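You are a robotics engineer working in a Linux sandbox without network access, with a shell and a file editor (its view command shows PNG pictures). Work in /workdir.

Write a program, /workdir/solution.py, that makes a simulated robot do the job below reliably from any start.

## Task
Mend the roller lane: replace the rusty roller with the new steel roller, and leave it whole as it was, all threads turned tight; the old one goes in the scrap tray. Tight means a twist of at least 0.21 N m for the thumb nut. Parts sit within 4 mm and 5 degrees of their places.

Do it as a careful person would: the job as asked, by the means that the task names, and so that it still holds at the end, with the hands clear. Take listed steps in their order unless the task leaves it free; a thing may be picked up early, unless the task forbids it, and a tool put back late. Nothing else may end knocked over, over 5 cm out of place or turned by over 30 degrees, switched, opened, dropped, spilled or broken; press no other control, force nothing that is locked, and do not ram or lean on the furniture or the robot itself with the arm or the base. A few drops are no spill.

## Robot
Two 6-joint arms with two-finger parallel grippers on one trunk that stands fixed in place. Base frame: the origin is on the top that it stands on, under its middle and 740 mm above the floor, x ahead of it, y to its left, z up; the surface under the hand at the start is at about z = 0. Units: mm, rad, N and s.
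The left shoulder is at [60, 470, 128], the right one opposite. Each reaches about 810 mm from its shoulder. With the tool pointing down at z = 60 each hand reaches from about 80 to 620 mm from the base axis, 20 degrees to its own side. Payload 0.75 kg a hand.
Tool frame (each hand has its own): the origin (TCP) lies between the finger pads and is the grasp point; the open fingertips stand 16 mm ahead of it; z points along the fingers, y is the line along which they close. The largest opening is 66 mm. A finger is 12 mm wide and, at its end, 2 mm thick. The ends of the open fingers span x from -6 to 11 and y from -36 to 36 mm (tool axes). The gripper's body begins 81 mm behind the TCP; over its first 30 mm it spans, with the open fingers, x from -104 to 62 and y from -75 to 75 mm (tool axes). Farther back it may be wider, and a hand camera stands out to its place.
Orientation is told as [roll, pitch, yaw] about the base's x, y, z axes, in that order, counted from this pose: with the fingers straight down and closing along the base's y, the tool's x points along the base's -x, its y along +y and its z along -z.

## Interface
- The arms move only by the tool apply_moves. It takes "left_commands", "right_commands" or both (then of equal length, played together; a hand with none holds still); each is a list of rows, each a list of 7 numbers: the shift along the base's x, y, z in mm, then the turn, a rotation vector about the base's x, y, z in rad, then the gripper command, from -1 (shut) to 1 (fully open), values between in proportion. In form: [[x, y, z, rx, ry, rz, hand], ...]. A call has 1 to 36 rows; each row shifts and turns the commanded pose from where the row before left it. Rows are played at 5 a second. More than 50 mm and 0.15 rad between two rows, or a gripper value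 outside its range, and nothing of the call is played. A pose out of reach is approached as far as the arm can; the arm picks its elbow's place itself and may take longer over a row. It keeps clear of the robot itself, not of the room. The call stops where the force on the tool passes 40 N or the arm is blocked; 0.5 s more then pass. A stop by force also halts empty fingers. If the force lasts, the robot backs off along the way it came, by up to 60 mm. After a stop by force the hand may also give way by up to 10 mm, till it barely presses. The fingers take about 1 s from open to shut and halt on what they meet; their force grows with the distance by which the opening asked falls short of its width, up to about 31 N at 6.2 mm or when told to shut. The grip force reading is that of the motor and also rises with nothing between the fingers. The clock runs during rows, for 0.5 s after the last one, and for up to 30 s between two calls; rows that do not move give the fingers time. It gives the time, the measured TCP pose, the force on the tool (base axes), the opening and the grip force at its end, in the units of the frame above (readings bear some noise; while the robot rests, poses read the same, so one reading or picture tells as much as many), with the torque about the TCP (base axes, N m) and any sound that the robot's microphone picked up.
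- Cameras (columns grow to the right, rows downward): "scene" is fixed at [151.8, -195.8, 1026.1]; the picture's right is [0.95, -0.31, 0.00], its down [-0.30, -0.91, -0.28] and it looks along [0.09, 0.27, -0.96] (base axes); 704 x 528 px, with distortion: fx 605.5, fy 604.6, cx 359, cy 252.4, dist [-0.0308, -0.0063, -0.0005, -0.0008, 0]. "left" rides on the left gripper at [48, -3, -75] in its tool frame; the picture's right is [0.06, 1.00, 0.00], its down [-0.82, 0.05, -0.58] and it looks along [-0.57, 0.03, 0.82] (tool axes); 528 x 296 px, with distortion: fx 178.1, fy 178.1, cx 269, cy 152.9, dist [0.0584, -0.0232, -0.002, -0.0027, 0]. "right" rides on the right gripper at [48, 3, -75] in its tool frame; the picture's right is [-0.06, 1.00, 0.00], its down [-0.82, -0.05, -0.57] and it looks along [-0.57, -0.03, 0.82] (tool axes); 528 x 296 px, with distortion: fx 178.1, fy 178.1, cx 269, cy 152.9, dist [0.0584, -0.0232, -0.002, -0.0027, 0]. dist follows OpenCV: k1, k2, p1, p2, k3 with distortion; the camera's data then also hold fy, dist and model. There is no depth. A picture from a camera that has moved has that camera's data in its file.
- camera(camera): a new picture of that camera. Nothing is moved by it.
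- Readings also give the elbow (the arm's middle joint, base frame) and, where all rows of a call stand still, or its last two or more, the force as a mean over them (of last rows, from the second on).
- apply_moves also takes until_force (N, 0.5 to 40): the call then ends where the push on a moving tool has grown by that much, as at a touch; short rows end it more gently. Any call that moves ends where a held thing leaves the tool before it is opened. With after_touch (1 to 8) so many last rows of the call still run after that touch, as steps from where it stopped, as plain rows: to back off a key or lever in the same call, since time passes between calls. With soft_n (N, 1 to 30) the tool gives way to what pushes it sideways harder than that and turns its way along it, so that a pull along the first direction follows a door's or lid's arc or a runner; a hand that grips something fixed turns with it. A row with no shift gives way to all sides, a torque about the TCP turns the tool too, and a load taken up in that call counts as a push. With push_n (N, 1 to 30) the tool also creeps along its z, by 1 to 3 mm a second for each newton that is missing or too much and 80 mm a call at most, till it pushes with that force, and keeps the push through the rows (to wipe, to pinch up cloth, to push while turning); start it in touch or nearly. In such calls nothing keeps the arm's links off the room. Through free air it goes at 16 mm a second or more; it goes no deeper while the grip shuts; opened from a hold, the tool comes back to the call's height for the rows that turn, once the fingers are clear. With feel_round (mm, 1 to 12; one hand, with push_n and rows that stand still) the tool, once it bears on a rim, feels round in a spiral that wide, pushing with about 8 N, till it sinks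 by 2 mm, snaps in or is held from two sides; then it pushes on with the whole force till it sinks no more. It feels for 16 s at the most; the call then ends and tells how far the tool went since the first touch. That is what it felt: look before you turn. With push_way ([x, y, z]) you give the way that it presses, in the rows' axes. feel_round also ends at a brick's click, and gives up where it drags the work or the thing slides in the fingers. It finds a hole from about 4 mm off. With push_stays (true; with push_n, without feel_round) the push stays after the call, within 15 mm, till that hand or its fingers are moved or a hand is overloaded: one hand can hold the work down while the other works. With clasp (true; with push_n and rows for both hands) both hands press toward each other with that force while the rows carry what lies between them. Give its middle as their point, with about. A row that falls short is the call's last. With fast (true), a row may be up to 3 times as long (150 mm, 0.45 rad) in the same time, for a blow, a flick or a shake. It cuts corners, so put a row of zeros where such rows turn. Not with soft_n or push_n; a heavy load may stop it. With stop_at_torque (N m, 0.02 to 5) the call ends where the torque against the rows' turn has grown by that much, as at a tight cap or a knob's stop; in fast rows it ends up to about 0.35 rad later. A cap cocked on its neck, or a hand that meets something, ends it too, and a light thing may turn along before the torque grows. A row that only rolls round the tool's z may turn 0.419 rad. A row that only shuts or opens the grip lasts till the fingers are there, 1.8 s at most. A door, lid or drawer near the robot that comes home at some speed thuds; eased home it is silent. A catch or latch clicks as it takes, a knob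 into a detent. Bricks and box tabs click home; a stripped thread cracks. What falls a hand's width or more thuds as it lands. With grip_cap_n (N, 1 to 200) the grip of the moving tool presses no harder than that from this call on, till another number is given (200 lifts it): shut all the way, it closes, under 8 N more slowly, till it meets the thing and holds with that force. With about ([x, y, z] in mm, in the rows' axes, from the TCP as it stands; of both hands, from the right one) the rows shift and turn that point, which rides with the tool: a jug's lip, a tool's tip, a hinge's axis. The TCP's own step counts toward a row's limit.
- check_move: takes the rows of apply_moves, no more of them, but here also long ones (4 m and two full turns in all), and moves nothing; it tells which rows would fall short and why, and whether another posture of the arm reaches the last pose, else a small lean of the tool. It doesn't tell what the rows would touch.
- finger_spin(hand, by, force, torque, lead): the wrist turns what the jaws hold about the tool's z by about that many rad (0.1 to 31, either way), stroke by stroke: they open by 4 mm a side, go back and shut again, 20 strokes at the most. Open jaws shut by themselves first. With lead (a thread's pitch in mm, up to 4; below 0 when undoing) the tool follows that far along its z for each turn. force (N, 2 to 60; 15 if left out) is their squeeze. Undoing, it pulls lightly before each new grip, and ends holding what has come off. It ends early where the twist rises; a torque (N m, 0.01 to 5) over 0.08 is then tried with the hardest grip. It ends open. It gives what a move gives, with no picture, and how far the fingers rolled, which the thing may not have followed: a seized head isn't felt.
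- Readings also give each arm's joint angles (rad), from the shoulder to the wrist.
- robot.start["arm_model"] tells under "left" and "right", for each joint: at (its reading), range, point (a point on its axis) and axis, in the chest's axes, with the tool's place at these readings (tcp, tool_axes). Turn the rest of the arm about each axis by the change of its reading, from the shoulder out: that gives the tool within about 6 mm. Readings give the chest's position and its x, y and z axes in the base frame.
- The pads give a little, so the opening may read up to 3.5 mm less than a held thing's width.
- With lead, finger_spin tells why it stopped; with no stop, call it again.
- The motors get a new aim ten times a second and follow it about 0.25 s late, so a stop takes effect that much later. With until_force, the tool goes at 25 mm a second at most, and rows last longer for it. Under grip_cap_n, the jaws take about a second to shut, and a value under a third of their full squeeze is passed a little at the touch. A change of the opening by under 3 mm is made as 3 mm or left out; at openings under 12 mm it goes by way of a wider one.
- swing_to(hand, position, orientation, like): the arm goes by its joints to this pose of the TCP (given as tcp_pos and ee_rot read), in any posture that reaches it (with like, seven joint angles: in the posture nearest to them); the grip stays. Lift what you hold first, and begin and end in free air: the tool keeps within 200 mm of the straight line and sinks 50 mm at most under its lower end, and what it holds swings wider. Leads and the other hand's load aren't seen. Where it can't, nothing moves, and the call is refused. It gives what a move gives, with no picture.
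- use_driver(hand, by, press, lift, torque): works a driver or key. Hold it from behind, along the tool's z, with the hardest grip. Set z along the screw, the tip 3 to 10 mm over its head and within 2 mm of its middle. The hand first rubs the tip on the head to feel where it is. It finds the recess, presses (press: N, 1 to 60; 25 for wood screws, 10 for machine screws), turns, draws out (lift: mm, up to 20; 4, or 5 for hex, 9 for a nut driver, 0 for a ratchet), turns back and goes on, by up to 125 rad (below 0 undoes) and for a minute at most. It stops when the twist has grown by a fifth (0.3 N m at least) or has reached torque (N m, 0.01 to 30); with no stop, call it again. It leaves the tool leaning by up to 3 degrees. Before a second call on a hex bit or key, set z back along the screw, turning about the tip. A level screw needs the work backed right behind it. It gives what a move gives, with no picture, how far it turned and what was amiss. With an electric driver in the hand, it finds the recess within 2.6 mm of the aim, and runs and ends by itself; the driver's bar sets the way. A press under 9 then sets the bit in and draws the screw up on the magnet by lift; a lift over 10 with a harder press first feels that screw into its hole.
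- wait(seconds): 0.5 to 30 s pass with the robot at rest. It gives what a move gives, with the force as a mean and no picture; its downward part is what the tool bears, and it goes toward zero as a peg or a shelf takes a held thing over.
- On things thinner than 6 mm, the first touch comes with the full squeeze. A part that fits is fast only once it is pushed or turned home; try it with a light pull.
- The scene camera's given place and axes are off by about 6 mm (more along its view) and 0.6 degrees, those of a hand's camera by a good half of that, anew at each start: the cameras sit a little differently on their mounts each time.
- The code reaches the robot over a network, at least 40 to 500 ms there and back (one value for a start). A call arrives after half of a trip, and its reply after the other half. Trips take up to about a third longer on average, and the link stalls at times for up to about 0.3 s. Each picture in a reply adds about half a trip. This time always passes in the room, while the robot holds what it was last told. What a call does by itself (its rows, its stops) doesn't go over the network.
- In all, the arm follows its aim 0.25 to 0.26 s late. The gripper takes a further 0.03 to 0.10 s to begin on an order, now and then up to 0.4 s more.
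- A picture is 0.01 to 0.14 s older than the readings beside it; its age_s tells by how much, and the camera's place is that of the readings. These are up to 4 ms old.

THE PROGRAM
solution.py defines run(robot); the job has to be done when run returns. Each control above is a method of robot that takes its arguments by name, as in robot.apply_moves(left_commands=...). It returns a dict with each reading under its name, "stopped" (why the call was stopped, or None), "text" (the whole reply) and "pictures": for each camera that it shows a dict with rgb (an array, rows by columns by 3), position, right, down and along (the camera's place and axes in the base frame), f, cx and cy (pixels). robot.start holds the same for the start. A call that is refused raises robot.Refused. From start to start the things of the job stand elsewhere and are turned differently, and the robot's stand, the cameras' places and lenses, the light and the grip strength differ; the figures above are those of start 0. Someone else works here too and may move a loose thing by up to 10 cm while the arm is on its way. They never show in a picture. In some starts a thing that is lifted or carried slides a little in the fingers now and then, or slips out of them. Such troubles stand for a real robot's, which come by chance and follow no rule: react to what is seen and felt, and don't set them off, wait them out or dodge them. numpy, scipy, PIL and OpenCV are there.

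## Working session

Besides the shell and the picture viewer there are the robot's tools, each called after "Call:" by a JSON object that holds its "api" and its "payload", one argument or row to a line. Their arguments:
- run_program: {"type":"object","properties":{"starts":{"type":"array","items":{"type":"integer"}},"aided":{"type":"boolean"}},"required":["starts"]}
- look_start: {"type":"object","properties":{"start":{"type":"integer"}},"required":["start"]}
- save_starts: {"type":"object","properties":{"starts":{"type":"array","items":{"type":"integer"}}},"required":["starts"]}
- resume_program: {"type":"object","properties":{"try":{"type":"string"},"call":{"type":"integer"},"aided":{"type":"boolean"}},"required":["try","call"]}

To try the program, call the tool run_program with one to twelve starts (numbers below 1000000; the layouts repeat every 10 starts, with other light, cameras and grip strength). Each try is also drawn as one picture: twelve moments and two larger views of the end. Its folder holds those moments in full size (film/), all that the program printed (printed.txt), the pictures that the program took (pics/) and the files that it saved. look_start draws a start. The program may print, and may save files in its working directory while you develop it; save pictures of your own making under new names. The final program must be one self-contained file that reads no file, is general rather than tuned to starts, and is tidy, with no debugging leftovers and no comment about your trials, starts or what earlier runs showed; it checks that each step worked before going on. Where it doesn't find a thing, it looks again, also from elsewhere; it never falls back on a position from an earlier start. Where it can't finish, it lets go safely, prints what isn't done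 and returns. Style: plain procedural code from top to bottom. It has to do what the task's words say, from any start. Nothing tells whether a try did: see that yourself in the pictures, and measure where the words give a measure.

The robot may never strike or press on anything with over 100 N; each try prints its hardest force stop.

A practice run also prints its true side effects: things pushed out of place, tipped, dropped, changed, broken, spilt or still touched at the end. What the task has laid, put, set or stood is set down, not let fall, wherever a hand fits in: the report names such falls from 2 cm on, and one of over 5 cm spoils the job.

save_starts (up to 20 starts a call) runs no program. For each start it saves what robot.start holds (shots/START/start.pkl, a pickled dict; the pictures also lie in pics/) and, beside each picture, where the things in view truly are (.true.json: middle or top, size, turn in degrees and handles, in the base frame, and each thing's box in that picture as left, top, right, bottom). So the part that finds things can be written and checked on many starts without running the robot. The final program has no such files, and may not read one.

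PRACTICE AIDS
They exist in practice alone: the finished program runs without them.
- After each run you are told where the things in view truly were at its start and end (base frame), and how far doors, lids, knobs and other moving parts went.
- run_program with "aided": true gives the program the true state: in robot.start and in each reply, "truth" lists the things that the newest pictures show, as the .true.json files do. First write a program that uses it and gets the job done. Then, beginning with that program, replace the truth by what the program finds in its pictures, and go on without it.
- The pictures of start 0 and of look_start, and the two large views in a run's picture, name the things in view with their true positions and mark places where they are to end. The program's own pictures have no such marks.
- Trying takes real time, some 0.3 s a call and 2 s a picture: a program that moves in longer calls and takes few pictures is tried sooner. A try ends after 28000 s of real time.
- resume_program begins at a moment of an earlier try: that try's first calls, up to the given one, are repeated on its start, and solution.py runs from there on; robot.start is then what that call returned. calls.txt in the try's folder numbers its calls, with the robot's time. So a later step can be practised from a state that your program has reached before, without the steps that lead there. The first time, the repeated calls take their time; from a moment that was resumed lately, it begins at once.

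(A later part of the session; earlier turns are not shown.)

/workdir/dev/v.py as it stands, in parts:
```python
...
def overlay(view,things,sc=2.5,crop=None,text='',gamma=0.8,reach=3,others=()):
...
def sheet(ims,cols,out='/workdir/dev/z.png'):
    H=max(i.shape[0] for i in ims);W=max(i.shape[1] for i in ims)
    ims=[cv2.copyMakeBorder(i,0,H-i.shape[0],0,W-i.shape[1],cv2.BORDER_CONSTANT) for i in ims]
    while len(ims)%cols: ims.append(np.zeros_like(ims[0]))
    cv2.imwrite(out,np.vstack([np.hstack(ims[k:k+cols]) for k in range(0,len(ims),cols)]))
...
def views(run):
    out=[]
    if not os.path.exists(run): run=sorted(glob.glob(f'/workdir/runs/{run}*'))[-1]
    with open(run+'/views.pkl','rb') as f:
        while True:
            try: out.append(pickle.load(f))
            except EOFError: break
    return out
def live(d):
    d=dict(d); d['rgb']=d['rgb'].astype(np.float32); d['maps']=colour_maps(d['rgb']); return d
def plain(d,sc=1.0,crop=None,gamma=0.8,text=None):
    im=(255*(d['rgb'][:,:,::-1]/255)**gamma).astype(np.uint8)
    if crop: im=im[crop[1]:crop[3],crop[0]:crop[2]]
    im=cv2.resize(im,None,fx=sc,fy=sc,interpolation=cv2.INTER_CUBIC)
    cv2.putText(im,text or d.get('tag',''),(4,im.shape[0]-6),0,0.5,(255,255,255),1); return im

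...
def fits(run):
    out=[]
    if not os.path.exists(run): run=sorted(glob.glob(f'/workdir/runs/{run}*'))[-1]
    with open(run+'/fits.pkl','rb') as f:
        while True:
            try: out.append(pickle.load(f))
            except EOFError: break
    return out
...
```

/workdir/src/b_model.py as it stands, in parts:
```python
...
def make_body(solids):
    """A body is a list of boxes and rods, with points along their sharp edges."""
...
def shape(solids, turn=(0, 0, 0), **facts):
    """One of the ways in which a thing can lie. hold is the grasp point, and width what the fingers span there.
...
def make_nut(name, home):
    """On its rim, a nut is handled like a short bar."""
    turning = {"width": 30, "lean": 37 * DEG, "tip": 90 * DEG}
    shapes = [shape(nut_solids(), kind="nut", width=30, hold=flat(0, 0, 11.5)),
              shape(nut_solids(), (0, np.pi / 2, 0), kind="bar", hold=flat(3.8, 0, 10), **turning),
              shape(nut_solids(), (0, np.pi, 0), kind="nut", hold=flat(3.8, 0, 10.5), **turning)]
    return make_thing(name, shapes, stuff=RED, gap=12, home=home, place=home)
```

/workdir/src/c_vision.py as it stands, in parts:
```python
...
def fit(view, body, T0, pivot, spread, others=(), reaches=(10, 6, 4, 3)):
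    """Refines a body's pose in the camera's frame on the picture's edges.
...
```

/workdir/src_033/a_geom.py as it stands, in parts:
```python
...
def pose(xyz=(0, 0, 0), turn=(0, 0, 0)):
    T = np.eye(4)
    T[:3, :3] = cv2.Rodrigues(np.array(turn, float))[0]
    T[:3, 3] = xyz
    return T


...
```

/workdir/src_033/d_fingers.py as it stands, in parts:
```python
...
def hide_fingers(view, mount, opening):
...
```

```bash
cd /workdir && cat src/a_geom.py src/b_model.py src/d_fingers.py; cat dev/devtail.py dev/v.py dev/cross.py dev/inv.py dev/x16.py dev/x18.py dev/empty.py
```

```text
"""Mends the roller lane: takes off both thumb nuts, guide rails and keeper bars, puts the rusty roller in the
scrap tray and the new one in its slots, refits the bars and turns the nuts tight.

Things are found by fitting simple models of them to the pictures. The same fits correct the arms' readings.
"""
from itertools import product

import cv2
import numpy as np
from scipy.ndimage import map_coordinates
from scipy.spatial.transform import Rotation

inv = np.linalg.inv
norm = np.linalg.norm
DEG = np.pi / 180


class Trouble(Exception):
    """A step did not work."""


# ---------------------------------------------------------------- poses (4 x 4, mm)

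def pose(xyz=(0, 0, 0), turn=(0, 0, 0)):
    T = np.eye(4)
    T[:3, :3] = cv2.Rodrigues(np.array(turn, float))[0]
    T[:3, 3] = xyz
    return T


def flat(x, y, z, yaw=0.0):
    return pose((x, y, z), (0, 0, yaw))


def turn_of(T):
    return Rotation.from_matrix(T[:3, :3]).as_rotvec()


def yaw_of(T):
    return np.arctan2(T[1, 0], T[0, 0])


def apply(T, points):
    return np.asarray(points, float) @ T[:3, :3].T + T[:3, 3]


def gap(T, base):
    """The shift and the turn (about the base's axes) that lead from base to T."""
    return np.r_[T[:3, 3] - base[:3, 3], turn_of(T @ inv(base))]


def nudged(T, step):
    """T shifted and turned about its own origin by a gap."""
    out = pose(turn=step[3:]) @ T
    out[:3, 3] = T[:3, 3] + step[:3]
    return out


def raised(T, height):
    return pose((0, 0, height)) @ T


def levelled(T):
    return flat(*T[:3, 3], yaw_of(T))


def wrap(angle, period=2 * np.pi):
    return (angle + period / 2) % period - period / 2


def ramp(x, low, high):
    return np.clip((x - low) / (high - low), 0, 1)


# ---------------------------------------------------------------- the things, in mm
# The lane's frame: x along the bars, y along the rollers, z up from the bench.
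# A part's frame: in its middle, x along its length, z up.

BENCH, BLUE, YELLOW, RED, RUST, STEEL, GREY, HOLE, BEYOND = range(9)

SIDE_Y, PIN_X = 85.5, 110.0
SLOTS = 55.0 * (np.arange(6) - 2.5)
AXLE_Z, SIDE_TOP, PIN_TOP, STUD_TOP = 45.0, 50.0, 85.0, 102.0
PITCH = 1.25


def box(centre, size, stuff):
    return None, np.array(centre, float), np.array(size, float) / 2, stuff


def rod(axis, centre, diameter, length, stuff):
    half = np.full(3, diameter / 2)
    half[axis] = length / 2
    return axis, np.array(centre, float), half, stuff


def make_body(solids):
    """A body is a list of boxes and rods, with points along their sharp edges."""
    points, tangents = [], []
    for axis, centre, half, _ in solids:
        for k in range(3) if axis is None else [axis]:
            along, u, v = np.roll(np.eye(3), -k, 0)
            if axis is None:
                steps = np.arange(0.5 - half[k], half[k], 1.0)
                for a, b in ((-1, -1), (-1, 1), (1, -1), (1, 1)):
                    points.append(centre + half * (a * u + b * v) + np.outer(steps, along))
                    tangents.append(np.tile(along, (len(steps), 1)))
            else:
                angles = np.linspace(0, 2 * np.pi, max(24, int(6 * half[k - 1])), endpoint=False)[:, None]
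                for end in (-1, 1):
                    points.append(centre + half * (end * along + np.cos(angles) * u + np.sin(angles) * v))
                    tangents.append(np.cos(angles) * v - np.sin(angles) * u)
    return {"solids": solids, "points": np.vstack(points), "tangents": np.vstack(tangents)}


def placed(solids, T):
    """The solids at a pose that is turned by quarter turns only."""
    swap = np.round(np.abs(T[:3, :3]))
    return [(axis if axis is None else int(swap[:, axis].argmax()), apply(T, centre), swap @ half, stuff)
            for axis, centre, half, stuff in solids]


def frame_solids():
    solids = [box((x, 0, 9.5), (36, 221, 19), BLUE) for x in (-PIN_X, PIN_X)]
    teeth = np.r_[-164, np.c_[SLOTS - 5.8, SLOTS + 5.8].ravel(), 164].reshape(-1, 2)
    for y in (-SIDE_Y, SIDE_Y):
        solids.append(box((0, y, 29.5), (328, 18, 23), BLUE))
        solids += [box(((a + b) / 2, y, 45.5), (b - a, 18, 9), BLUE) for a, b in teeth]
        solids.append(rod(2, (0, y, STUD_TOP - 7.5), 8, 14, STEEL))
        solids += [rod(2, (x, y, PIN_TOP - 4), 6, 6, STEEL) for x in (-PIN_X, PIN_X)]
    return solids


def tray_solids():
    sides = [box((0, y, 0), (230, 3, 35), RED) for y in (-48.5, 48.5)]
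    ends = [box((x, 0, 0), (3, 100, 35), RED) for x in (-113.5, 113.5)]
    return sides + ends + [box((0, 0, -16), (230, 100, 3), RED)]


def roller_solids(stuff):
    return [rod(0, (0, 0, 0), 32, 143.5, stuff), rod(0, (0, 0, 0), 8, 184, STEEL)]


def bar_solids(height, stuff):
    holes = [rod(2, (x, 0, 0), size, height + 0.1, HOLE) for x, size in ((-PIN_X, 7), (0, 9.6), (PIN_X, 7))]
    return [box((0, 0, 0), (330, 18, height), stuff)] + holes


def nut_solids():
    return [rod(2, (0, 0, 3), 30, 10, RED), rod(2, (0, 0, 0.05), 15.5, 16.1, YELLOW), rod(2, (0, 0, 0.05), 9.2, 16.2, HOLE)]


def shape(solids, turn=(0, 0, 0), **facts):
    """One of the ways in which a thing can lie. hold is the grasp point, and width what the fingers span there.

    A toppled part is gripped with the tool leaning by lean, and turned by tip to bring it onto its next face.
    """
    body = make_body(placed(solids, pose(turn=turn)))
    return {"body": body, "half": np.abs(body["points"]).max(0), **facts}


def make_thing(name, shapes, **facts):
    """at is the thing's pose in the room, and place its pose in the lane's frame while it sits there.

    lie tells which of its shapes it has now. It has fallen if no hand has laid it there; if lost, it was last seen there.
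    """
    shapes = [dict(each, lie=lie) for lie, each in enumerate(shapes)]
    return {"name": name, "shapes": shapes, **shapes[0], "at": None, "place": None, "home": None, "spot": None,
            "lost": False, "fallen": False, "share": 0.45, **facts}


def make_roller(name, stuff, home=None):
    shapes = [shape(roller_solids(stuff), kind="roller", width=32, hold=flat(2, 0, 8))]
    return make_thing(name, shapes, stuff=stuff, gap=12, home=home, place=home, share=0.3 if stuff == STEEL else 0.4)


def make_bar(name, height, stuff, home):
    solids = bar_solids(height, stuff)
    shapes = [shape(solids, kind="bar", width=18, hold=flat(3.8, 0, 9.5 if height > 20 else 12.5)),
              shape(solids, (np.pi / 2, 0, 0), kind="bar", width=height, hold=flat(3.8, 0, 9.5),
                    lean=0.0, tip=min(np.arctan2(height, 18) + 7 * DEG, 54 * DEG))]
    return make_thing(name, shapes, stuff=stuff, gap=16, home=home, place=home)


def make_nut(name, home):
    """On its rim, a nut is handled like a short bar."""
    turning = {"width": 30, "lean": 37 * DEG, "tip": 90 * DEG}
    shapes = [shape(nut_solids(), kind="nut", width=30, hold=flat(0, 0, 11.5)),
              shape(nut_solids(), (0, np.pi / 2, 0), kind="bar", hold=flat(3.8, 0, 10), **turning),
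              shape(nut_solids(), (0, np.pi, 0), kind="nut", hold=flat(3.8, 0, 10.5), **turning)]
    return make_thing(name, shapes, stuff=RED, gap=12, home=home, place=home)

# ---------------------------------------------------------------- the hand cameras

def finger_corners(opening, side):
    """A finger's outline in the tool's frame: near edge, the two corners of the tip, far edge."""
    corners = np.array([[15.27, 17.33, -19.1], [8.83, 0.18, 15.9], [-1.16, -0.1, 15.08], [-15.96, 4.06, -24.92]])
    return (corners + [0, opening / 2, 0]) * [1, side, 1]


def hide_fingers(view, mount, opening):
    mask = np.zeros(view["free"].shape, np.uint8)
    for side in (-1, 1):
        a, b, c, d = finger_corners(opening, side)
        path = np.array([a + [0, 150 * side, 0], a, b, c, d, c + 1.8 * (d - c)])
        dense = np.vstack([np.linspace(p, q, 12) for p, q in zip(path, path[1:])])
        edge = project(view, apply(inv(mount), dense))
        out = view["c"][0] + 900 * side
        rim = np.vstack([[out, edge[0, 1]], edge, [edge[-1, 0], 900], [out, 900]])
        cv2.fillPoly(mask, [np.round(rim).astype(np.int32)], 1)
    view["free"] = cv2.dilate(mask, np.ones((3, 3), np.uint8)) == 0


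def hide_body(view, body, T):
    seen = apply(T, body["points"])
    hull = cv2.convexHull(np.round(project(view, seen[seen[:, 2] > 20])).astype(np.int32))
    mask = cv2.fillConvexPoly(np.zeros(view["free"].shape, np.uint8), hull, 1)
    view["free"] &= cv2.dilate(mask, np.ones((3, 3), np.uint8)) == 0


def fit_mount(view, opening, nominal):
    """The camera's true pose in the tool's frame, from the fingers' outlines in its picture."""
    spread = np.array([3, 2.5, 4, 0.004, 0.004, 0.004])
    points, tangents = [], []
    for side in (-1, 1):
        corners = finger_corners(opening, side)
        for k, shares in enumerate((np.linspace(0.1, 0.92, 14), np.linspace(0.25, 0.75, 6), np.linspace(0.08, 0.95, 14))):
            points.append(corners[k] + np.outer(shares, corners[k + 1] - corners[k]))
            tangents.append(np.tile(side * (corners[k + 1] - corners[k]), (len(shares), 1)))
    points, tangents = np.vstack(points), np.vstack(tangents)
    rows = np.arange(len(points))

    def mount(values):
        return pose(values[:3]) @ nominal @ pose(turn=values[3:])

    x = np.zeros(6)
    for reach in (20, 14, 9, 5, 3, 3):
        pixels = project(view, apply(inv(mount(x)), points))
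        way = project(view, apply(inv(mount(x)), points + 0.01 * tangents)) - pixels
        normals = way[:, ::-1] * [-1, 1] / norm(way, axis=1, keepdims=True)
        steps = np.arange(-reach - 1, reach + 1.01, 0.5)
        red = sample(view["rgb"][:, :, 0], pixels[:, None] + steps[:, None] * normals[:, None])
        rise = red[:, 4:] - red[:, :-4]
        best = np.clip((rise / (red[:, 4:] + red[:, :-4] + 30) * (red[:, :-4] < 80)).argmax(1), 1, rise.shape[1] - 2)
        for _ in range(2):
            best = np.clip(best + np.argmax([rise[rows, best + k] for k in (-1, 0, 1)], 0) - 1, 1, rise.shape[1] - 2)
        goal = (pixels * normals).sum(1) + steps[best + 2] + 0.5 * summit(rise, best)

        def misses(values):
            return (project(view, apply(inv(mount(values)), points)) * normals).sum(1) - goal

        x, _ = refine(misses, x, 2.0 * (rise[rows, best] > 15), np.diag(spread ** -2), reach)
    return mount(x)



# ======== development logging
import pickle as _pk, os as _os, time as _time, functools as _ft, base64 as _b64, zlib as _zl
_LOG=open('log.txt','w'); _N={'views':0,'calls':0,'depth':0,'t':0,'truth':None}
np.set_printoptions(suppress=True,precision=2,linewidth=200)
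def log(*a):
    _LOG.write('  '*_N['depth']+' '.join(str(np.round(x,2)) if isinstance(x,(float,np.floating)) else str(x) for x in a)+'\n'); _LOG.flush()
def vec(T): return np.r_[T[:3,3],turn_of(T)/DEG]
def xyzw(T): return None if T is None else np.round(np.r_[T[:3,3],yaw_of(T)/DEG],1)
def dg(a,b): return gap(a,b)*[1,1,1,1/DEG,1/DEG,1/DEG]
def keep(tag,view,**k):
    d={a:b for a,b in view.items() if a not in('maps','rgb')}; d['rgb']=np.clip(view['rgb']+0.5,0,255).astype(np.uint8); d.update(k); d['tag']=f"{_N['views']} {tag}"
    with open('views.pkl','ab') as f: _pk.dump(d,f)
    view['n']=_N['views']; _N['views']+=1; return view['n']
def brief(arm):
    r=arm['reply']; h=arm['hand']
    return f"F={r[h+'_force']} T={r[h+'_ft_torque']} o={r[h+'_opening']} g={r[h+'_gripper_force']}"+(f" STOP={r['stopped']}" if r['stopped'] else '')
class _Robot:
    def __init__(s,r): s._r=r; s.start=r.start; s.Refused=r.Refused
    def __getattr__(s,n):
        f=getattr(s._r,n)
        def g(**k):
            _N['calls']+=1; r=f(**k); _N['t']=r.get('t',_N['t'])
            if 'truth' in r: _N['truth']=r['truth']
            for l in r['text'].split('\n'):
                if 'sound' in l or 'heard' in l: log('SOUND',l)
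            if r.get('stopped'): log('STOPPED',r['stopped'])
            return r
        return g
def _strip(room):
    arms=[{k:v for k,v in a.items() if k not in('robot','reply')} for a in room['arms']]
    out={k:v for k,v in room.items() if k not in('robot','arms','worker')}
    out['arms']=arms; out['worker']=[a is room.get('worker') for a in room['arms']]
    return out
def checkpoint(room,tag):
    class P(_pk.Pickler):
        def persistent_id(s,o):
            if isinstance(o,dict) and 'solids' in o: return ('body',_pk.dumps(o['solids']))
    with open(f"state_{_N['calls']}.pkl",'wb') as f: P(f).dump(_strip(room))
    log('CHECKPOINT',_N['calls'],tag,'t',_N['t'],'cpu',round(_time.process_time()))
def restore(robot,state,calls):
    import io
    class U(_pk.Unpickler):
        def persistent_load(s,p): return make_body(_pk.loads(p[1]))
    room=U(io.BytesIO(_zl.decompress(_b64.b85decode(state)))).load(); _N['calls']=calls
    room['robot']=robot; r=robot.wait(seconds=0.5)
    room.setdefault('gains',1)
    for a in room['arms']: a['robot']=robot; note(a,r); a.setdefault('gains',1)
    room['worker']=room['arms'][room['worker'].index(True)]
    return room
def _name(a):
    if isinstance(a,dict): return a.get('name') or a.get('hand')
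    if isinstance(a,np.ndarray) and a.shape==(4,4): return str(xyzw(a))
    if isinstance(a,(int,float)): return str(round(a,2))
def _trace(name):
    f=globals()[name]
    @_ft.wraps(f)
    def g(*a,**k):
        log(name,*[n for n in map(_name,a) if n],f"[c{_N['calls']}]"); _N['depth']+=1
        try: r=f(*a,**k)
        except Trouble as e: _N['depth']-=1; log('TROUBLE',name,e); raise
        _N['depth']-=1
        if r is not None and name not in('approach','views_round'): log(' ->',xyzw(r) if isinstance(r,np.ndarray) and r.shape==(4,4) else r)
        return r
    globals()[name]=g
_FITS=[]
_fit=fit
def fit(view,body,T0,pivot,spread,others=(),reaches=(10,6,4,3)):
    r=_fit(view,body,T0,pivot,spread,others,reaches); _FITS[:]=[r]
    with open('fits.pkl','ab') as f: _pk.dump((view.get('n'),body['solids'],T0,pivot,spread,[(b['solids'],T) for b,T in others],reaches,r),f)
    return r
_tv=take_view
_hf=hide_fingers
def hide_fingers(view,*a):
    _hf(view,*a); view['n']=_N['views']
def take_view(room,arm):
    v=_tv(room,arm); keep(arm['hand'],v,tool=where(arm),mount=arm['mount'],truth=_N['truth']); return v
_sv=scene_view
def scene_view(room):
    v=_sv(room); keep('scene',v); return v
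_loc=locate
def locate(arm,view,thing,doubt,guess=None):
    b=where(arm); a=thing['at']; ok=_loc(arm,view,thing,doubt,guess); r=_FITS[0]
    log(f"v{view.get('n')} locate {thing['name']} {'ok' if ok else 'FAILED'} {r['share']:.2f}/{r['count']} at {xyzw(b@POINT_DOWN)} corr",np.round(dg(where(arm),b),1),'thing',np.round(dg(thing['at'],a)[[0,1,2,5]],1))
    return ok
_ch=check_hold
def check_hold(room,arm,view):
    ok=_ch(room,arm,view); r=_FITS[0]
    log(f"v{view.get('n')} hold {'ok' if ok else 'FAILED'} {r['share']:.2f}/{r['count']}",np.round(dg(arm['in_hand'],inv(arm['held']['hold']@POINT_DOWN)),1)); return ok
_se=search
def search(view,thing,near,*a):
    t=_time.process_time(); r=_se(view,thing,near,*a); log(f"v{view.get('n')} search {thing['name']}",xyzw(r[0]),r[1],'was',xyzw(near),f'{_time.process_time()-t:.1f}s'); return r
_low=lower
def lower(arm,goal,*a,**k):
    global follow
    L=follow; tr=[]
    def l2(arm,*b,**c):
        L(arm,*b,**c); d=gap(where(arm),goal); tr.append(f"{d[2]:.1f}({d[0]:.1f},{d[1]:.1f}):{reading(arm,'force')[2]:.0f}")
    follow=l2
    try: r=_low(arm,goal,*a,**k)
    finally: follow=L; log('lower',' '.join(tr))
    return r
_roll=roll
def roll(arm,angle,*a,**k):
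    b=where(arm); w=wrist(arm); r=_roll(arm,angle,*a,**k)
    log('roll',angle,'got',wrist(arm)-w,'shift',np.round(gap(where(arm),b)[:3],1),'tilt',np.round((where(arm)[:2,2]-b[:2,2])/DEG,1),brief(arm),k or ''); return r
_sg=set_grip
def set_grip(arm,o,**k):
    g=arm['grip']; r=_sg(arm,o,**k)
    if g!=arm['grip'] and o<15: log('grip',o,brief(arm))
    return r
_set=settle
def settle(arm,goal,*a,**k):
    c=_N['calls']; _set(arm,goal,*a,**k); log('settle',_N['calls']-c,np.round(dg(goal,where(arm)),1))
for _n in ('survey find_lane hunt inspect find_again approach pick_up lift set_down seat put_in_lane offset_seen share_bench unscrew comes_off screw_on work_down wiggle tighten screw_down take scrap refit lay_aside find_fallen put_right turn_over pick_up_fallen open_bench views_round put_on_bench stand_clear').split():
    if _n in globals(): _trace(_n)
_per=persist
def persist(room,step,part):
    room['step']=room.get('step',-1)+1; checkpoint(room,f"before {room['step']} {part['name']}"); return _per(room,step,part)
def eul(T): return np.round(np.r_[T[:3,3],Rotation.from_matrix(T[:3,:3]).as_euler('xyz')/DEG])
def truth_of(part):
    name=part['name'].replace('far ','').replace('near ','').replace('new','steel')
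    tr=[(t['centre'],t['yaw'],t['tilt']) for t in _N['truth'] or [] if t['name']==name and 'centre' in t]
    return min(tr,key=lambda t:norm(np.array(t[0])-part['at'][:3,3])) if tr else None
_bm=best_match
def best_match(votes,part,last):
    r=_bm(votes,part,last); log('match',len(votes),eul(r[0]),r[1]); return r
_rec=recognise
def recognise(room,views,part,guesses,scales):
    ok=_rec(room,views,part,guesses,scales); log(f"v{views[-1].get('n')} recognise",ok,'lie',part['lie'],eul(part['at']),'TRUE',truth_of(part)); return ok
_ff=fit_fallen
def fit_fallen(room,views,part,at,spread):
    r=_ff(room,views,part,at,spread); _N.setdefault('ff',[]).append((part['lie'],round(r[1],2))); return r
_rec2=recognise
def recognise(*a):
    _N['ff']=[]; ok=_rec2(*a); log('  shares',{k:float(max(s for l,s in _N['ff'] if l==k)) for k,_ in _N['ff']}); return ok
_pr=put_right
def put_right(room,part):
    if part['lost'] or part['fallen']:
        room['part']=part['name']; checkpoint(room,'put_right '+part['name']); return _pr(room,part)
_to=turn_over
def turn_over(room,arm):
    room['part']=arm['held']['name']; checkpoint(room,'turn_over'); return _to(room,arm)
_plan=plan
def plan(room):
    steps=_plan(room); room['steps']=[(s.__name__,p['name']) for s,p in steps]; return steps
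def part_named(room,name): return [p for p in parts_of(room) if p['name']==name][0]
def carry_on(room):
    first=room['step']; room['step']-=1
    for s,n in room['steps'][first:]:
        persist(room,globals()[s],part_named(room,n))
# ---- practice drops: open the fingers after so many rows of a carry
_DROP={'rows':None,'room':None,'p':lambda part:0,'rng':np.random.default_rng(0),'max':45}
def _dropping(s,**k):
    room=_DROP['room']; key=[n for n in k if n.endswith('_commands')][0]
    arm=room and [a for a in room['arms'] if a['hand']==key[:-9]][0]
    send_=_Robot.__getattr__(s,'apply_moves')
    if not arm or not arm['held'] or _DROP['rows'] is None: return send_(**k)
    rows=k[key]
    if len(rows)<=_DROP['rows']: _DROP['rows']-=len(rows); return send_(**k)
    n=_DROP['rows']; _DROP['rows']=None
    wide=2*(arm['held']['width']+14)/66-1
    rows=[r[:6]+[wide if i>=n else r[6]] for i,r in enumerate(rows[:min(n+3,36)])]
    send_(**{key:rows}); r=send_(**{key:[[0]*6+[-1]]}); r['stopped']='practice drop: the held thing left the tool'
    log('DROP',arm['held']['name'],r[arm['hand']+'_tcp_pos'],'opening',r[arm['hand']+'_opening'])
    return r
_Robot.apply_moves=_dropping
_lift=lift
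def lift(room,arm,part,*a):
    _DROP['rows']=int(_DROP['rng'].integers(4,_DROP['max'])) if not part['fallen'] and _DROP['rng'].random()<_DROP['p'](part) else None
    return _lift(room,arm,part,*a)
_mr=make_room
def make_room(robot):
    _DROP['room']=_mr(robot); _DROP['rng']=np.random.default_rng(int(abs(robot.start['left_tcp_pos'][0])*10)+_DROP.get('seed',0)); return _DROP['room']
_run=run
def run(robot): _run(_Robot(robot))
import sys,pickle,json,time,glob,os
sys.path.insert(0,'/workdir')
for f in sorted(glob.glob('/workdir/src/[a-y]*.py')): exec(compile(open(f).read(),f,'exec'))
np.set_printoptions(suppress=True,precision=2,linewidth=170)
def overlay(view,things,sc=2.5,crop=None,text='',gamma=0.8,reach=3,others=()):
    im=(255*(view['rgb'][:,:,::-1]/255)**gamma).astype(np.uint8)
    im=cv2.resize(im,None,fx=sc,fy=sc,interpolation=cv2.INTER_CUBIC)
    for i,(b,T) in enumerate(things):
        pts,px,n,a,c=expected_edges(view,b,T,[t for j,t in enumerate(things) if j!=i]+list(others))
        if len(px)==0: continue
        off,ok=find_edges(view,px,n,a,c,reach)
        for p,nn,o,k in zip(px,n,off,ok):
            q=tuple(((p+0.5)*sc*16-8).astype(int))
            cv2.circle(im,q,18,(0,255,0) if k and abs(o)<1 else ((255,255,0) if k else (255,0,255)),-1,cv2.LINE_AA,4)
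    if crop: im=im[int(crop[1]*sc):int(crop[3]*sc),int(crop[0]*sc):int(crop[2]*sc)].copy()
    cv2.putText(im,text,(4,im.shape[0]-6),0,0.5,(255,255,255),1)
    return im
def sheet(ims,cols,out='/workdir/dev/z.png'):
    H=max(i.shape[0] for i in ims);W=max(i.shape[1] for i in ims)
    ims=[cv2.copyMakeBorder(i,0,H-i.shape[0],0,W-i.shape[1],cv2.BORDER_CONSTANT) for i in ims]
    while len(ims)%cols: ims.append(np.zeros_like(ims[0]))
    cv2.imwrite(out,np.vstack([np.hstack(ims[k:k+cols]) for k in range(0,len(ims),cols)]))
def start(s): return pickle.load(open(f'/workdir/shots/{s}/start.pkl','rb'))
def truth(s):
    T={}
    for c in ['scene','left','right']:
        for t in json.load(open(f'/workdir/shots/{s}/pics/000_{c}.true.json'))['things']:
            if 'centre' in t: T[(t['name'],tuple(t['centre']))]=t
    return list(T.values())
def true_lane(s):
    T=truth(s); t=[t for t in T if t['name']=='roller lane frame'][0]
    n=np.array([t['centre'] for t in T if t['name']=='steel roller' and t['centre'][2]>40]); n=n[np.argsort(-n[:,1])]
    d=n[-1]-n[0]
    return flat(*t['centre'][:2],0,np.arctan2(d[1],d[0]))
def vec(T): return np.r_[T[:3,3],turn_of(T)/DEG]
def tool(r,h='left'):
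    T=np.eye(4); T[:3,:3]=Rotation.from_euler('xyz',r[h+'_ee_rot']).as_matrix()@np.diag([-1.,1,-1]); T[:3,3]=r[h+'_tcp_pos']; return T
def views(run):
    out=[]
    if not os.path.exists(run): run=sorted(glob.glob(f'/workdir/runs/{run}*'))[-1]
    with open(run+'/views.pkl','rb') as f:
        while True:
            try: out.append(pickle.load(f))
            except EOFError: break
    return out
def live(d):
    d=dict(d); d['rgb']=d['rgb'].astype(np.float32); d['maps']=colour_maps(d['rgb']); return d
def plain(d,sc=1.0,crop=None,gamma=0.8,text=None):
    im=(255*(d['rgb'][:,:,::-1]/255)**gamma).astype(np.uint8)
    if crop: im=im[crop[1]:crop[3],crop[0]:crop[2]]
    im=cv2.resize(im,None,fx=sc,fy=sc,interpolation=cv2.INTER_CUBIC)
    cv2.putText(im,text or d.get('tag',''),(4,im.shape[0]-6),0,0.5,(255,255,255),1); return im

def lane_state(gone=0,rusty=3):
    solids=frame_solids()
    for k,x in enumerate(SLOTS): solids+=placed(roller_solids(RUST if k==rusty else STEEL),flat(x,0,AXLE_Z,np.pi/2))
    for y in (-SIDE_Y,SIDE_Y):
        if y<0 or gone<3: solids+=placed(bar_solids(12,GREY),flat(0,y,56))
        if y<0 or gone<2: solids+=placed(bar_solids(26,YELLOW),flat(0,y,75))
        if y<0 or gone<1: solids+=placed(nut_solids(),flat(0,y,96))
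    return make_body(solids)

def fits(run):
    out=[]
    if not os.path.exists(run): run=sorted(glob.glob(f'/workdir/runs/{run}*'))[-1]
    with open(run+'/fits.pkl','rb') as f:
        while True:
            try: out.append(pickle.load(f))
            except EOFError: break
    return out
def show_fit(run,n,k=-1,sc=1.6,crop=None,V=None,F=None):
    V=V or views(run); F=[f for f in (F or fits(run)) if f[0]==n]
    v=live(V[n])
    if not F: return plain(v,sc,crop)
    _,sol,T0,piv,spread,others,reaches,r=F[k]
    return overlay(v,[(make_body(sol),r['T'])],sc,crop,f"{n} {r['share']:.2f}/{r['count']}",others=[(make_body(s),T) for s,T in others])

def load_state(path):
    import io
    class U(pickle.Unpickler):
        def persistent_load(s,p): return make_body(pickle.loads(p[1]))
    room=U(open(path,'rb')).load()
    room['worker']=room['arms'][room['worker'].index(True)]
    return room
def map_picture(room,sc=2,text=''):
    im=np.zeros(GRID.shape[:2]+(3,),np.uint8)
    im[room['open']]=(60,60,60); im[room['bare']]=(60,110,150); im[tall_things(room)]//=2; im[tall_things(room),0]+=90
    for t in lying_about(room): im[covered([t],0)]={'lane':(255,120,0),'tray':(0,0,255),'bar':(0,255,255),'nut':(80,80,255)}.get(t['kind'],(220,220,220))
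    im=cv2.resize(im,None,fx=sc,fy=sc,interpolation=cv2.INTER_NEAREST)
    for a in room['arms']:
        c=tuple(((a['shoulder']-GRID[0,0])/CELL*sc).astype(int))
        for r in (200,300,400,500): cv2.circle(im,c,int(r/CELL*sc),(0,160,0),1)
    im=np.ascontiguousarray(im.transpose(1,0,2)[::-1,::-1])
    cv2.putText(im,text,(4,im.shape[0]-6),0,0.5,(255,255,255),1)
    return im
import sys
exec(open('/workdir/dev/v.py').read())
out=[]
def kind(sol):
    if len(sol)>20: return 'lane'
    if len(sol)==5: return 'tray'
    if len(sol)==2: return 'rusty' if sol[0][3]==RUST else 'roller'
    if len(sol)==3: return 'nut'
    return 'rail' if sol[0][3]==YELLOW else 'keeper'
for run in sys.argv[2:]:
    V=views(run); cache={}
    for n,sol,T0,piv,spread,others,reaches,r in fits(run):
        k=kind(sol)
        if k in('lane','nut') or n is None or r['share']<0.3: continue
        if n not in cache: cache={n:live(V[n])}
        v=cache[n]
        held=len(np.shape(spread))==1 and spread[1]==0.7
        seated=len(np.shape(spread))==1 and not held
        if held or 'tool' in v and False:
            v=dict(v); hide_fingers(v,v['mount'],32 if k in('roller','rusty') else 18)
        oth=[(make_body(s),T) for s,T in others]
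        pts,px,nm,a,c=expected_edges(v,make_body(sol),r['T'],oth)
        if len(pts)<8: continue
        off,ok=find_edges(v,px,nm,a,c,3)
        good=ok&(np.abs(off)<1.2)
        slide=np.abs(((project(v,apply(r['T'],pts+[5,0,0]))-px)*nm).sum(1))>1
        use='held' if held else 'seated' if seated else 'fallen' if np.allclose(piv,T0) else 'look'
        out.append((run,n,k,use,r['share'],int(slide.sum()),int(good[slide].sum()),float(norm(r['T'][:3,3]))))
pickle.dump(out,open(sys.argv[1],'wb'))
import sys
exec(open('/workdir/dev/v.py').read())
nut=make_nut('n',None)
for run in sys.argv[1:]:
    V=views(run); row=[]
    for n,sol,T0,piv,spread,others,reaches,r in fits(run):
        if len(sol)!=3 or n is None or not(len(np.shape(spread))==1 and spread[1]==0.7) or sol[0][0]!=2: continue
        v=live(V[n]); hide_fingers(v,v['mount'],30); oth=[(make_body(s),T) for s,T in others]
        believed=0 if sol[0][1][2]>0 else 2
        res=[]
        for lie in (0,2):
            body=nut['shapes'][lie]['body']
            T=r['T']@pose((0,0,sol[0][1][2]-body['solids'][0][1][2]))
            f=fit(v,body,T,piv,spread,oth); res.append(f['share'])
        row.append(f"{n}{'*' if believed else ''}:{res[0]:.2f}/{res[1]:.2f}" if (res[0]-res[1]<0.2 or believed) else '.')
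    print(run[-12:],' '.join(row))
def toss(room,arm,part,tilt,seed):
    pick_up(room,arm,part)
    spot=open_bench(room,arm,dict(part,lean=1))
    T=flat(*spot[:2,3],150,yaw_of(spot))@POINT_DOWN
    travel(room,arm,T)
    line(arm,flat(*spot[:2,3],90+10*seed,yaw_of(spot))@pose(turn=(0,-tilt*DEG,0))@POINT_DOWN)
    part['at'],part['lost'],arm['held']=where(arm)@arm['in_hand'],True,None
    set_grip(arm,50); robot=room['robot']; robot.wait(seconds=1.5)
    line(arm,T)
def run(robot):
    robot=_Robot(robot); room=restore(robot,_STATE,_CALLS); _DROP['room']=room
    part=part_named(room,room['part']); arm=room['worker']
    part['shapes']=make_bar('x',26,YELLOW,None)['shapes']; part['tip']=part['shapes'][1]['tip']
    try: persist(room,lambda room,part:None,part)
    except Trouble as e: print('FAILED',e)
    print('rail',part['lie'],xyzw(part['at']))
    nut=part_named(room,'far thumb nut')
    for k,tilt in enumerate((85,75,85,65,85)):
        try:
            persist(room,lambda room,part:toss(room,arm,part,tilt,k),nut)
            persist(room,lambda room,part:None,nut)
            print('nut',nut['lie'],xyzw(nut['at']),truth_of(nut))
        except Trouble as e: print('FAILED',e); break
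_DROP['p']=lambda part: 0.12
```

```bash
cd /workdir && grep -n "recognise\|shares\|TROUBLE\|DROP\|turn_over\|pick_up_fallen\|screw_on\|screw_down\|tighten\|hold \|offset_seen\| -> \[" runs/034_start129/log.txt | awk -F: '$1>400' | cut -c1-170 | sed -n 1,150p
```

```text
416:        v114 hold ok 0.97/151 [ 1.6  0.1 -0.   0.1  0.1 -0.2]
419:      v115 hold ok 0.99/157 [ 1.7  0.1 -0.1  0.1  0.1 -0.2]
434:        v120 hold ok 0.93/139 [ 0.2  0.  -0.3  0.2 -0.1 -0.2]
437:      DROP near keeper bar [278.0, 276.2, 151.4] opening 0.0
438:    TROUBLE set_down the near keeper bar slipped out of the fingers
439:  TROUBLE put_on_bench the near keeper bar slipped out of the fingers
440:TROUBLE lay_aside the near keeper bar slipped out of the fingers
462:    v130 recognise True lie 0 [ 305.  363.   66.    2.   -0. -112.] TRUE None
463:      shares {0: 0.78, 1: 0.79}
464:  pick_up_fallen left near keeper bar [0. 0. 0. 0.] [c667]
465:    v131 recognise True lie 0 [ 306.  363.   66.    1.   -0. -112.] TRUE None
466:      shares {0: 0.67, 1: 0.0}
467:    v132 recognise True lie 0 [ 305.  363.   67.    1.    0. -112.] TRUE None
468:      shares {0: 0.76, 1: 0.0}
473:      v133 hold ok 0.96/148 [ 0.5  0.1  0.1 -0.1  0.  -0. ]
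477:      v134 hold ok 0.98/150 [ 0.4  0.1 -0.  -0.1  0.  -0. ]
493:        v139 hold ok 0.95/79 [-0.8  0.1 -0.9  0.   0.   0.2]
496:        v140 hold ok 0.99/114 [-0.8  0.1 -0.8 -0.  -0.1  0.2]
513:        v146 hold ok 1.00/111 [  0.9  -0.   -0.8  -1.6  -0.  179.9]
516:      v147 hold ok 0.95/105 [   1.6    0.     1.5    2.     0.  -180. ]
521:    v148 hold ok 0.94/105 [  1.6  -0.    1.5  -1.8  -0.  180. ]
546:        v155 hold ok 0.72/78 [  -1.9    1.     4.4    1.2   -0.  -179.7]
550:      DROP new roller [373.9, -37.4, 155.2] opening 0.0
551:    TROUBLE seat the new roller slipped out of the fingers
552:  TROUBLE put_in_lane the new roller slipped out of the fingers
553:TROUBLE refit the new roller slipped out of the fingers
575:    v165 recognise True lie 0 [352. -57.  39.  -0.   1.   0.] TRUE None
576:      shares {0: 0.48}
577:  pick_up_fallen left new roller [0. 0. 0. 0.] [c847]
578:    v166 recognise True lie 0 [350. -57.  39.  -0.   0.  -0.] TRUE None
579:      shares {0: 0.57}
580:    v167 recognise True lie 0 [349. -58.  40.  -0.   0.  -1.] TRUE None
581:      shares {0: 0.6}
586:      v168 hold ok 0.67/79 [   1.8    0.9    2.9    3.7   -0.  -179.8]
587:TROUBLE put_right a pose is out of the left arm's reach
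593:      v169 hold ok 0.82/93 [  1.3   0.1  -0.5   1.5   0.  179.5]
612:        v175 hold ok 0.77/88 [  0.1  -0.2   0.2  -2.6  -0.  179.7]
615:      v176 hold ok 0.67/36 [  0.4  -0.3  -0.3  -1.8   0.  179.8]
617:      v177 hold ok 0.98/113 [  0.5   0.   -1.9   0.2   0.  180. ]
624:    offset_seen left new roller 2.0 [c932]
626:     -> [-0.02 -0.37 -0.41]
639:        v182 hold ok 0.85/129 [ 0.3  0.  -0.8  0.1  0.2 -0.2]
643:      DROP far keeper bar [518.2, 497.8, 153.7] opening 0.0
644:    TROUBLE seat the far keeper bar slipped out of the fingers
645:  TROUBLE put_in_lane the far keeper bar slipped out of the fingers
646:TROUBLE refit the far keeper bar slipped out of the fingers
668:    v192 recognise True lie 0 [507. 565.   5.  -0.  -0. -39.] TRUE None
669:      shares {0: 0.94, 1: 0.95}
670:  pick_up_fallen left far keeper bar [0. 0. 0. 0.] [c972]
671:    v193 recognise True lie 0 [508. 565.   6.  -0.  -0. -39.] TRUE None
672:      shares {0: 0.78, 1: 0.0}
673:    v194 recognise True lie 0 [508. 565.   6.  -0.  -0. -39.] TRUE None
674:      shares {0: 0.91, 1: 0.0}
679:      v195 hold ok 0.85/126 [-1.4  0.  -2.  -0.2 -0.3 -0. ]
683:      v196 hold ok 0.85/125 [-1.4  0.  -2.  -0.1 -0.3  0. ]
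697:        v201 hold ok 0.87/130 [ 0.4  0.  -1.9 -0.   0.1  0. ]
700:      v202 hold ok 0.97/140 [ 0.4  0.  -1.9 -0.   0.1  0. ]
702:      v203 hold ok 0.94/137 [ 0.6  0.1 -2.1 -0.   0.1  0. ]
709:    offset_seen left far keeper bar 2.0 [c1065]
711:     -> [-0.11  0.01 -0.19]
724:        v208 hold ok 0.85/133 [-0.8  0.1  1.  -0.2 -0.3  0.2]
727:      v209 hold ok 0.97/144 [-0.8  0.1  1.  -0.2 -0.3  0.2]
729:      v210 hold ok 0.97/149 [-0.7  0.1  0.8 -0.2 -0.3  0.1]
736:    offset_seen left far guide rail 2.0 [c1116]
738:     -> [-1.26  0.02  1.04]
751:        v215 hold ok 0.96/148 [-1.   0.  -0.9  0.  -0.   0.3]
754:      v216 hold ok 0.91/141 [-1.   0.  -1.   0.   0.   0.3]
756:      DROP near keeper bar [324.2, 427.7, 127.1] opening 17.6
757:    TROUBLE seat the near keeper bar slipped out of the fingers
758:  TROUBLE put_in_lane the near keeper bar slipped out of the fingers
759:TROUBLE refit the near keeper bar slipped out of the fingers
780:    v226 recognise True lie 0 [ 315.  426.  106.    1.   13. -121.] TRUE None
781:      shares {0: 0.84, 1: 0.83}
782:  pick_up_fallen left near keeper bar [0. 0. 0. 0.] [c1158]
783:    v227 recognise True lie 0 [ 316.  426.  107.    1.   13. -121.] TRUE None
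784:      shares {0: 0.61, 1: 0.0}
785:    v228 recognise True lie 0 [ 316.  426.  107.    1.   13. -121.] TRUE None
786:      shares {0: 0.75, 1: 0.0}
791:      v229 hold ok 0.94/140 [-1.5  0.1 -0.7 -0.2  0.6 -0.8]
795:      v230 hold ok 0.97/145 [-1.5  0.1 -0.6 -0.2  0.6 -0.8]
809:        v235 hold ok 0.96/139 [ 0.3  0.  -1.6  0.1  0.3  0.2]
812:      v236 hold ok 0.93/137 [ 0.2  0.  -1.6  0.1  0.3  0.1]
814:      v237 hold ok 0.94/138 [ 0.2  0.  -1.6  0.1  0.4  0.1]
821:    offset_seen left near keeper bar 2.0 [c1250]
823:     -> [-0.35 -0.04 -0.25]
836:        v242 hold ok 1.00/159 [ 0.2  0.  -0.6  0.1 -0.1 -0. ]
839:      v243 hold ok 0.98/155 [ 0.1  0.  -0.5  0.1 -0.1  0. ]
841:      v244 hold ok 0.99/155 [ 0.1  0.  -0.5  0.1 -0.1  0. ]
848:    offset_seen left near guide rail 2.0 [c1295]
850:     -> [-0.69  0.01  0.72]
852:screw_on far thumb nut [c1296]
863:        v249 hold ok 0.81/68 [ 2.3  0.1 -0.5  0.1  0.5 -0. ]
865:    v250 hold ok 0.85/69 [ 2.5  0.  -0.7  0.2  0.8  0. ]
867:    v251 hold ok 0.90/75 [ 2.7  0.  -1.   0.2  1.1 -0. ]
875:  screw_down left far thumb nut [c1329]
877:    offset_seen left far thumb nut 0.3 [c1333]
879:     -> [ 0.06 -0.07  0.54]
885:    offset_seen left far thumb nut 0.3 [c1347]
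887:     -> [ 0.03 -0.01  0.22]
893:    offset_seen left far thumb nut 0.3 [c1360]
895:     -> [ 0.03 -0.01  0.19]
900:    offset_seen left far thumb nut 0.3 [c1371]
902:     -> [-0.01 -0.02 -0.01]
907:    offset_seen left far thumb nut 0.3 [c1380]
909:     -> [ 0.1  -0.03  0.09]
914:    offset_seen left far thumb nut 0.3 [c1389]
916:     -> [ 0.01 -0.02 -0.03]
921:    offset_seen left far thumb nut 0.3 [c1399]
923:     -> [ 0.04 -0.03 -0.04]
929:    offset_seen left far thumb nut 0.3 [c1409]
931:     -> [-0.02 -0.02  0.46]
934:    tighten left [c1414]
941:screw_on near thumb nut [c1420]
952:        v263 hold ok 0.61/55 [ 0.7  0.  -1.1  0.  -0.  -0. ]
954:    v264 hold ok 0.64/54 [ 2.5  0.1 -1.   0.1  1.5 -0. ]
956:    v265 hold ok 0.72/59 [ 2.6  0.1 -1.2  0.1  2.5 -0. ]
970:  screw_down left near thumb nut [c1460]
972:    offset_seen left near thumb nut 0.3 [c1464]
974:     -> [ 0.02  0.1  -5.96]
979:    offset_seen left near thumb nut 0.3 [c1474]
981:     -> [-0.13  0.05 -4.98]
986:    offset_seen left near thumb nut 0.3 [c1486]
988:     -> [-0.15 -0.04 -2.79]
993:    offset_seen left near thumb nut 0.3 [c1497]
995:    TROUBLE offset_seen the near thumb nut does not show in its place
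996:  TROUBLE screw_down the near thumb nut does not show in its place
997:TROUBLE screw_on the near thumb nut does not show in its place
1018:    v279 recognise True lie 0 [316. 429.  90.  -2.  -1. 156.] TRUE None
1019:      shares {0: 0.79, 1: 0.54, 2: 0.72}
1020:screw_on near thumb nut [c1521]
1027:  screw_down left near thumb nut [c1528]
1029:    offset_seen left near thumb nut 0.3 [c1531]
1031:     -> [-0.    0.02 -3.52]
1036:    offset_seen left near thumb nut 0.3 [c1540]
1038:     -> [-0.21  0.02  1.25]
1043:    offset_seen left near thumb nut 0.3 [c1550]
1045:     -> [-0.03  0.02 -3.36]
1050:    offset_seen left near thumb nut 0.3 [c1559]
1052:     -> [-0.11  0.02 -3.51]
1057:    offset_seen left near thumb nut 0.3 [c1569]
1059:     -> [-0.09  0.02 -3.17]
1064:    offset_seen left near thumb nut 0.3 [c1579]
1066:     -> [-0.15  0.02  1.04]
1071:    offset_seen left near thumb nut 0.3 [c1590]
1073:     -> [-0.03  0.03 -3.5 ]
1078:    offset_seen left near thumb nut 0.3 [c1602]
1080:     -> [-0.11  0.   -2.69]
1085:    offset_seen left near thumb nut 0.3 [c1612]
1087:     -> [-0.02  0.01 -3.34]
1092:    offset_seen left near thumb nut 0.3 [c1624]
```

```bash
cd /workdir && cat > dev/inv2.py <<'EOF'
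import sys
exec(open('/workdir/dev/v.py').read())
nut=make_nut('n',None)
ims=[]
for run,ns in (('runs/034_start129',(249,263,265)),):
    V=views(run); F=fits(run)
    for n,sol,T0,piv,spread,others,reaches,r in F:
        if n not in ns or len(sol)!=3 or not(len(np.shape(spread))==1 and spread[1]==0.7): continue
        v=live(V[n]); hide_fingers(v,v['mount'],30); oth=[(make_body(s),T) for s,T in others]
        ims.append(plain(v,5,(215,95,325,205)))
        for lie in (0,2):
            body=nut['shapes'][lie]['body']
            T=r['T']@pose((0,0,sol[0][1][2]-body['solids'][0][1][2]))
            f=fit(v,body,T,piv,spread,oth)
            ims.append(overlay(v,[(body,f['T'])],5,(215,95,325,205),f"{n} lie{lie} {f['share']:.2f}/{f['count']} {np.round(f['x'],2)}"))
sheet(ims,3)
EOF
python3 dev/inv2.py
```

```text
(no output)
```

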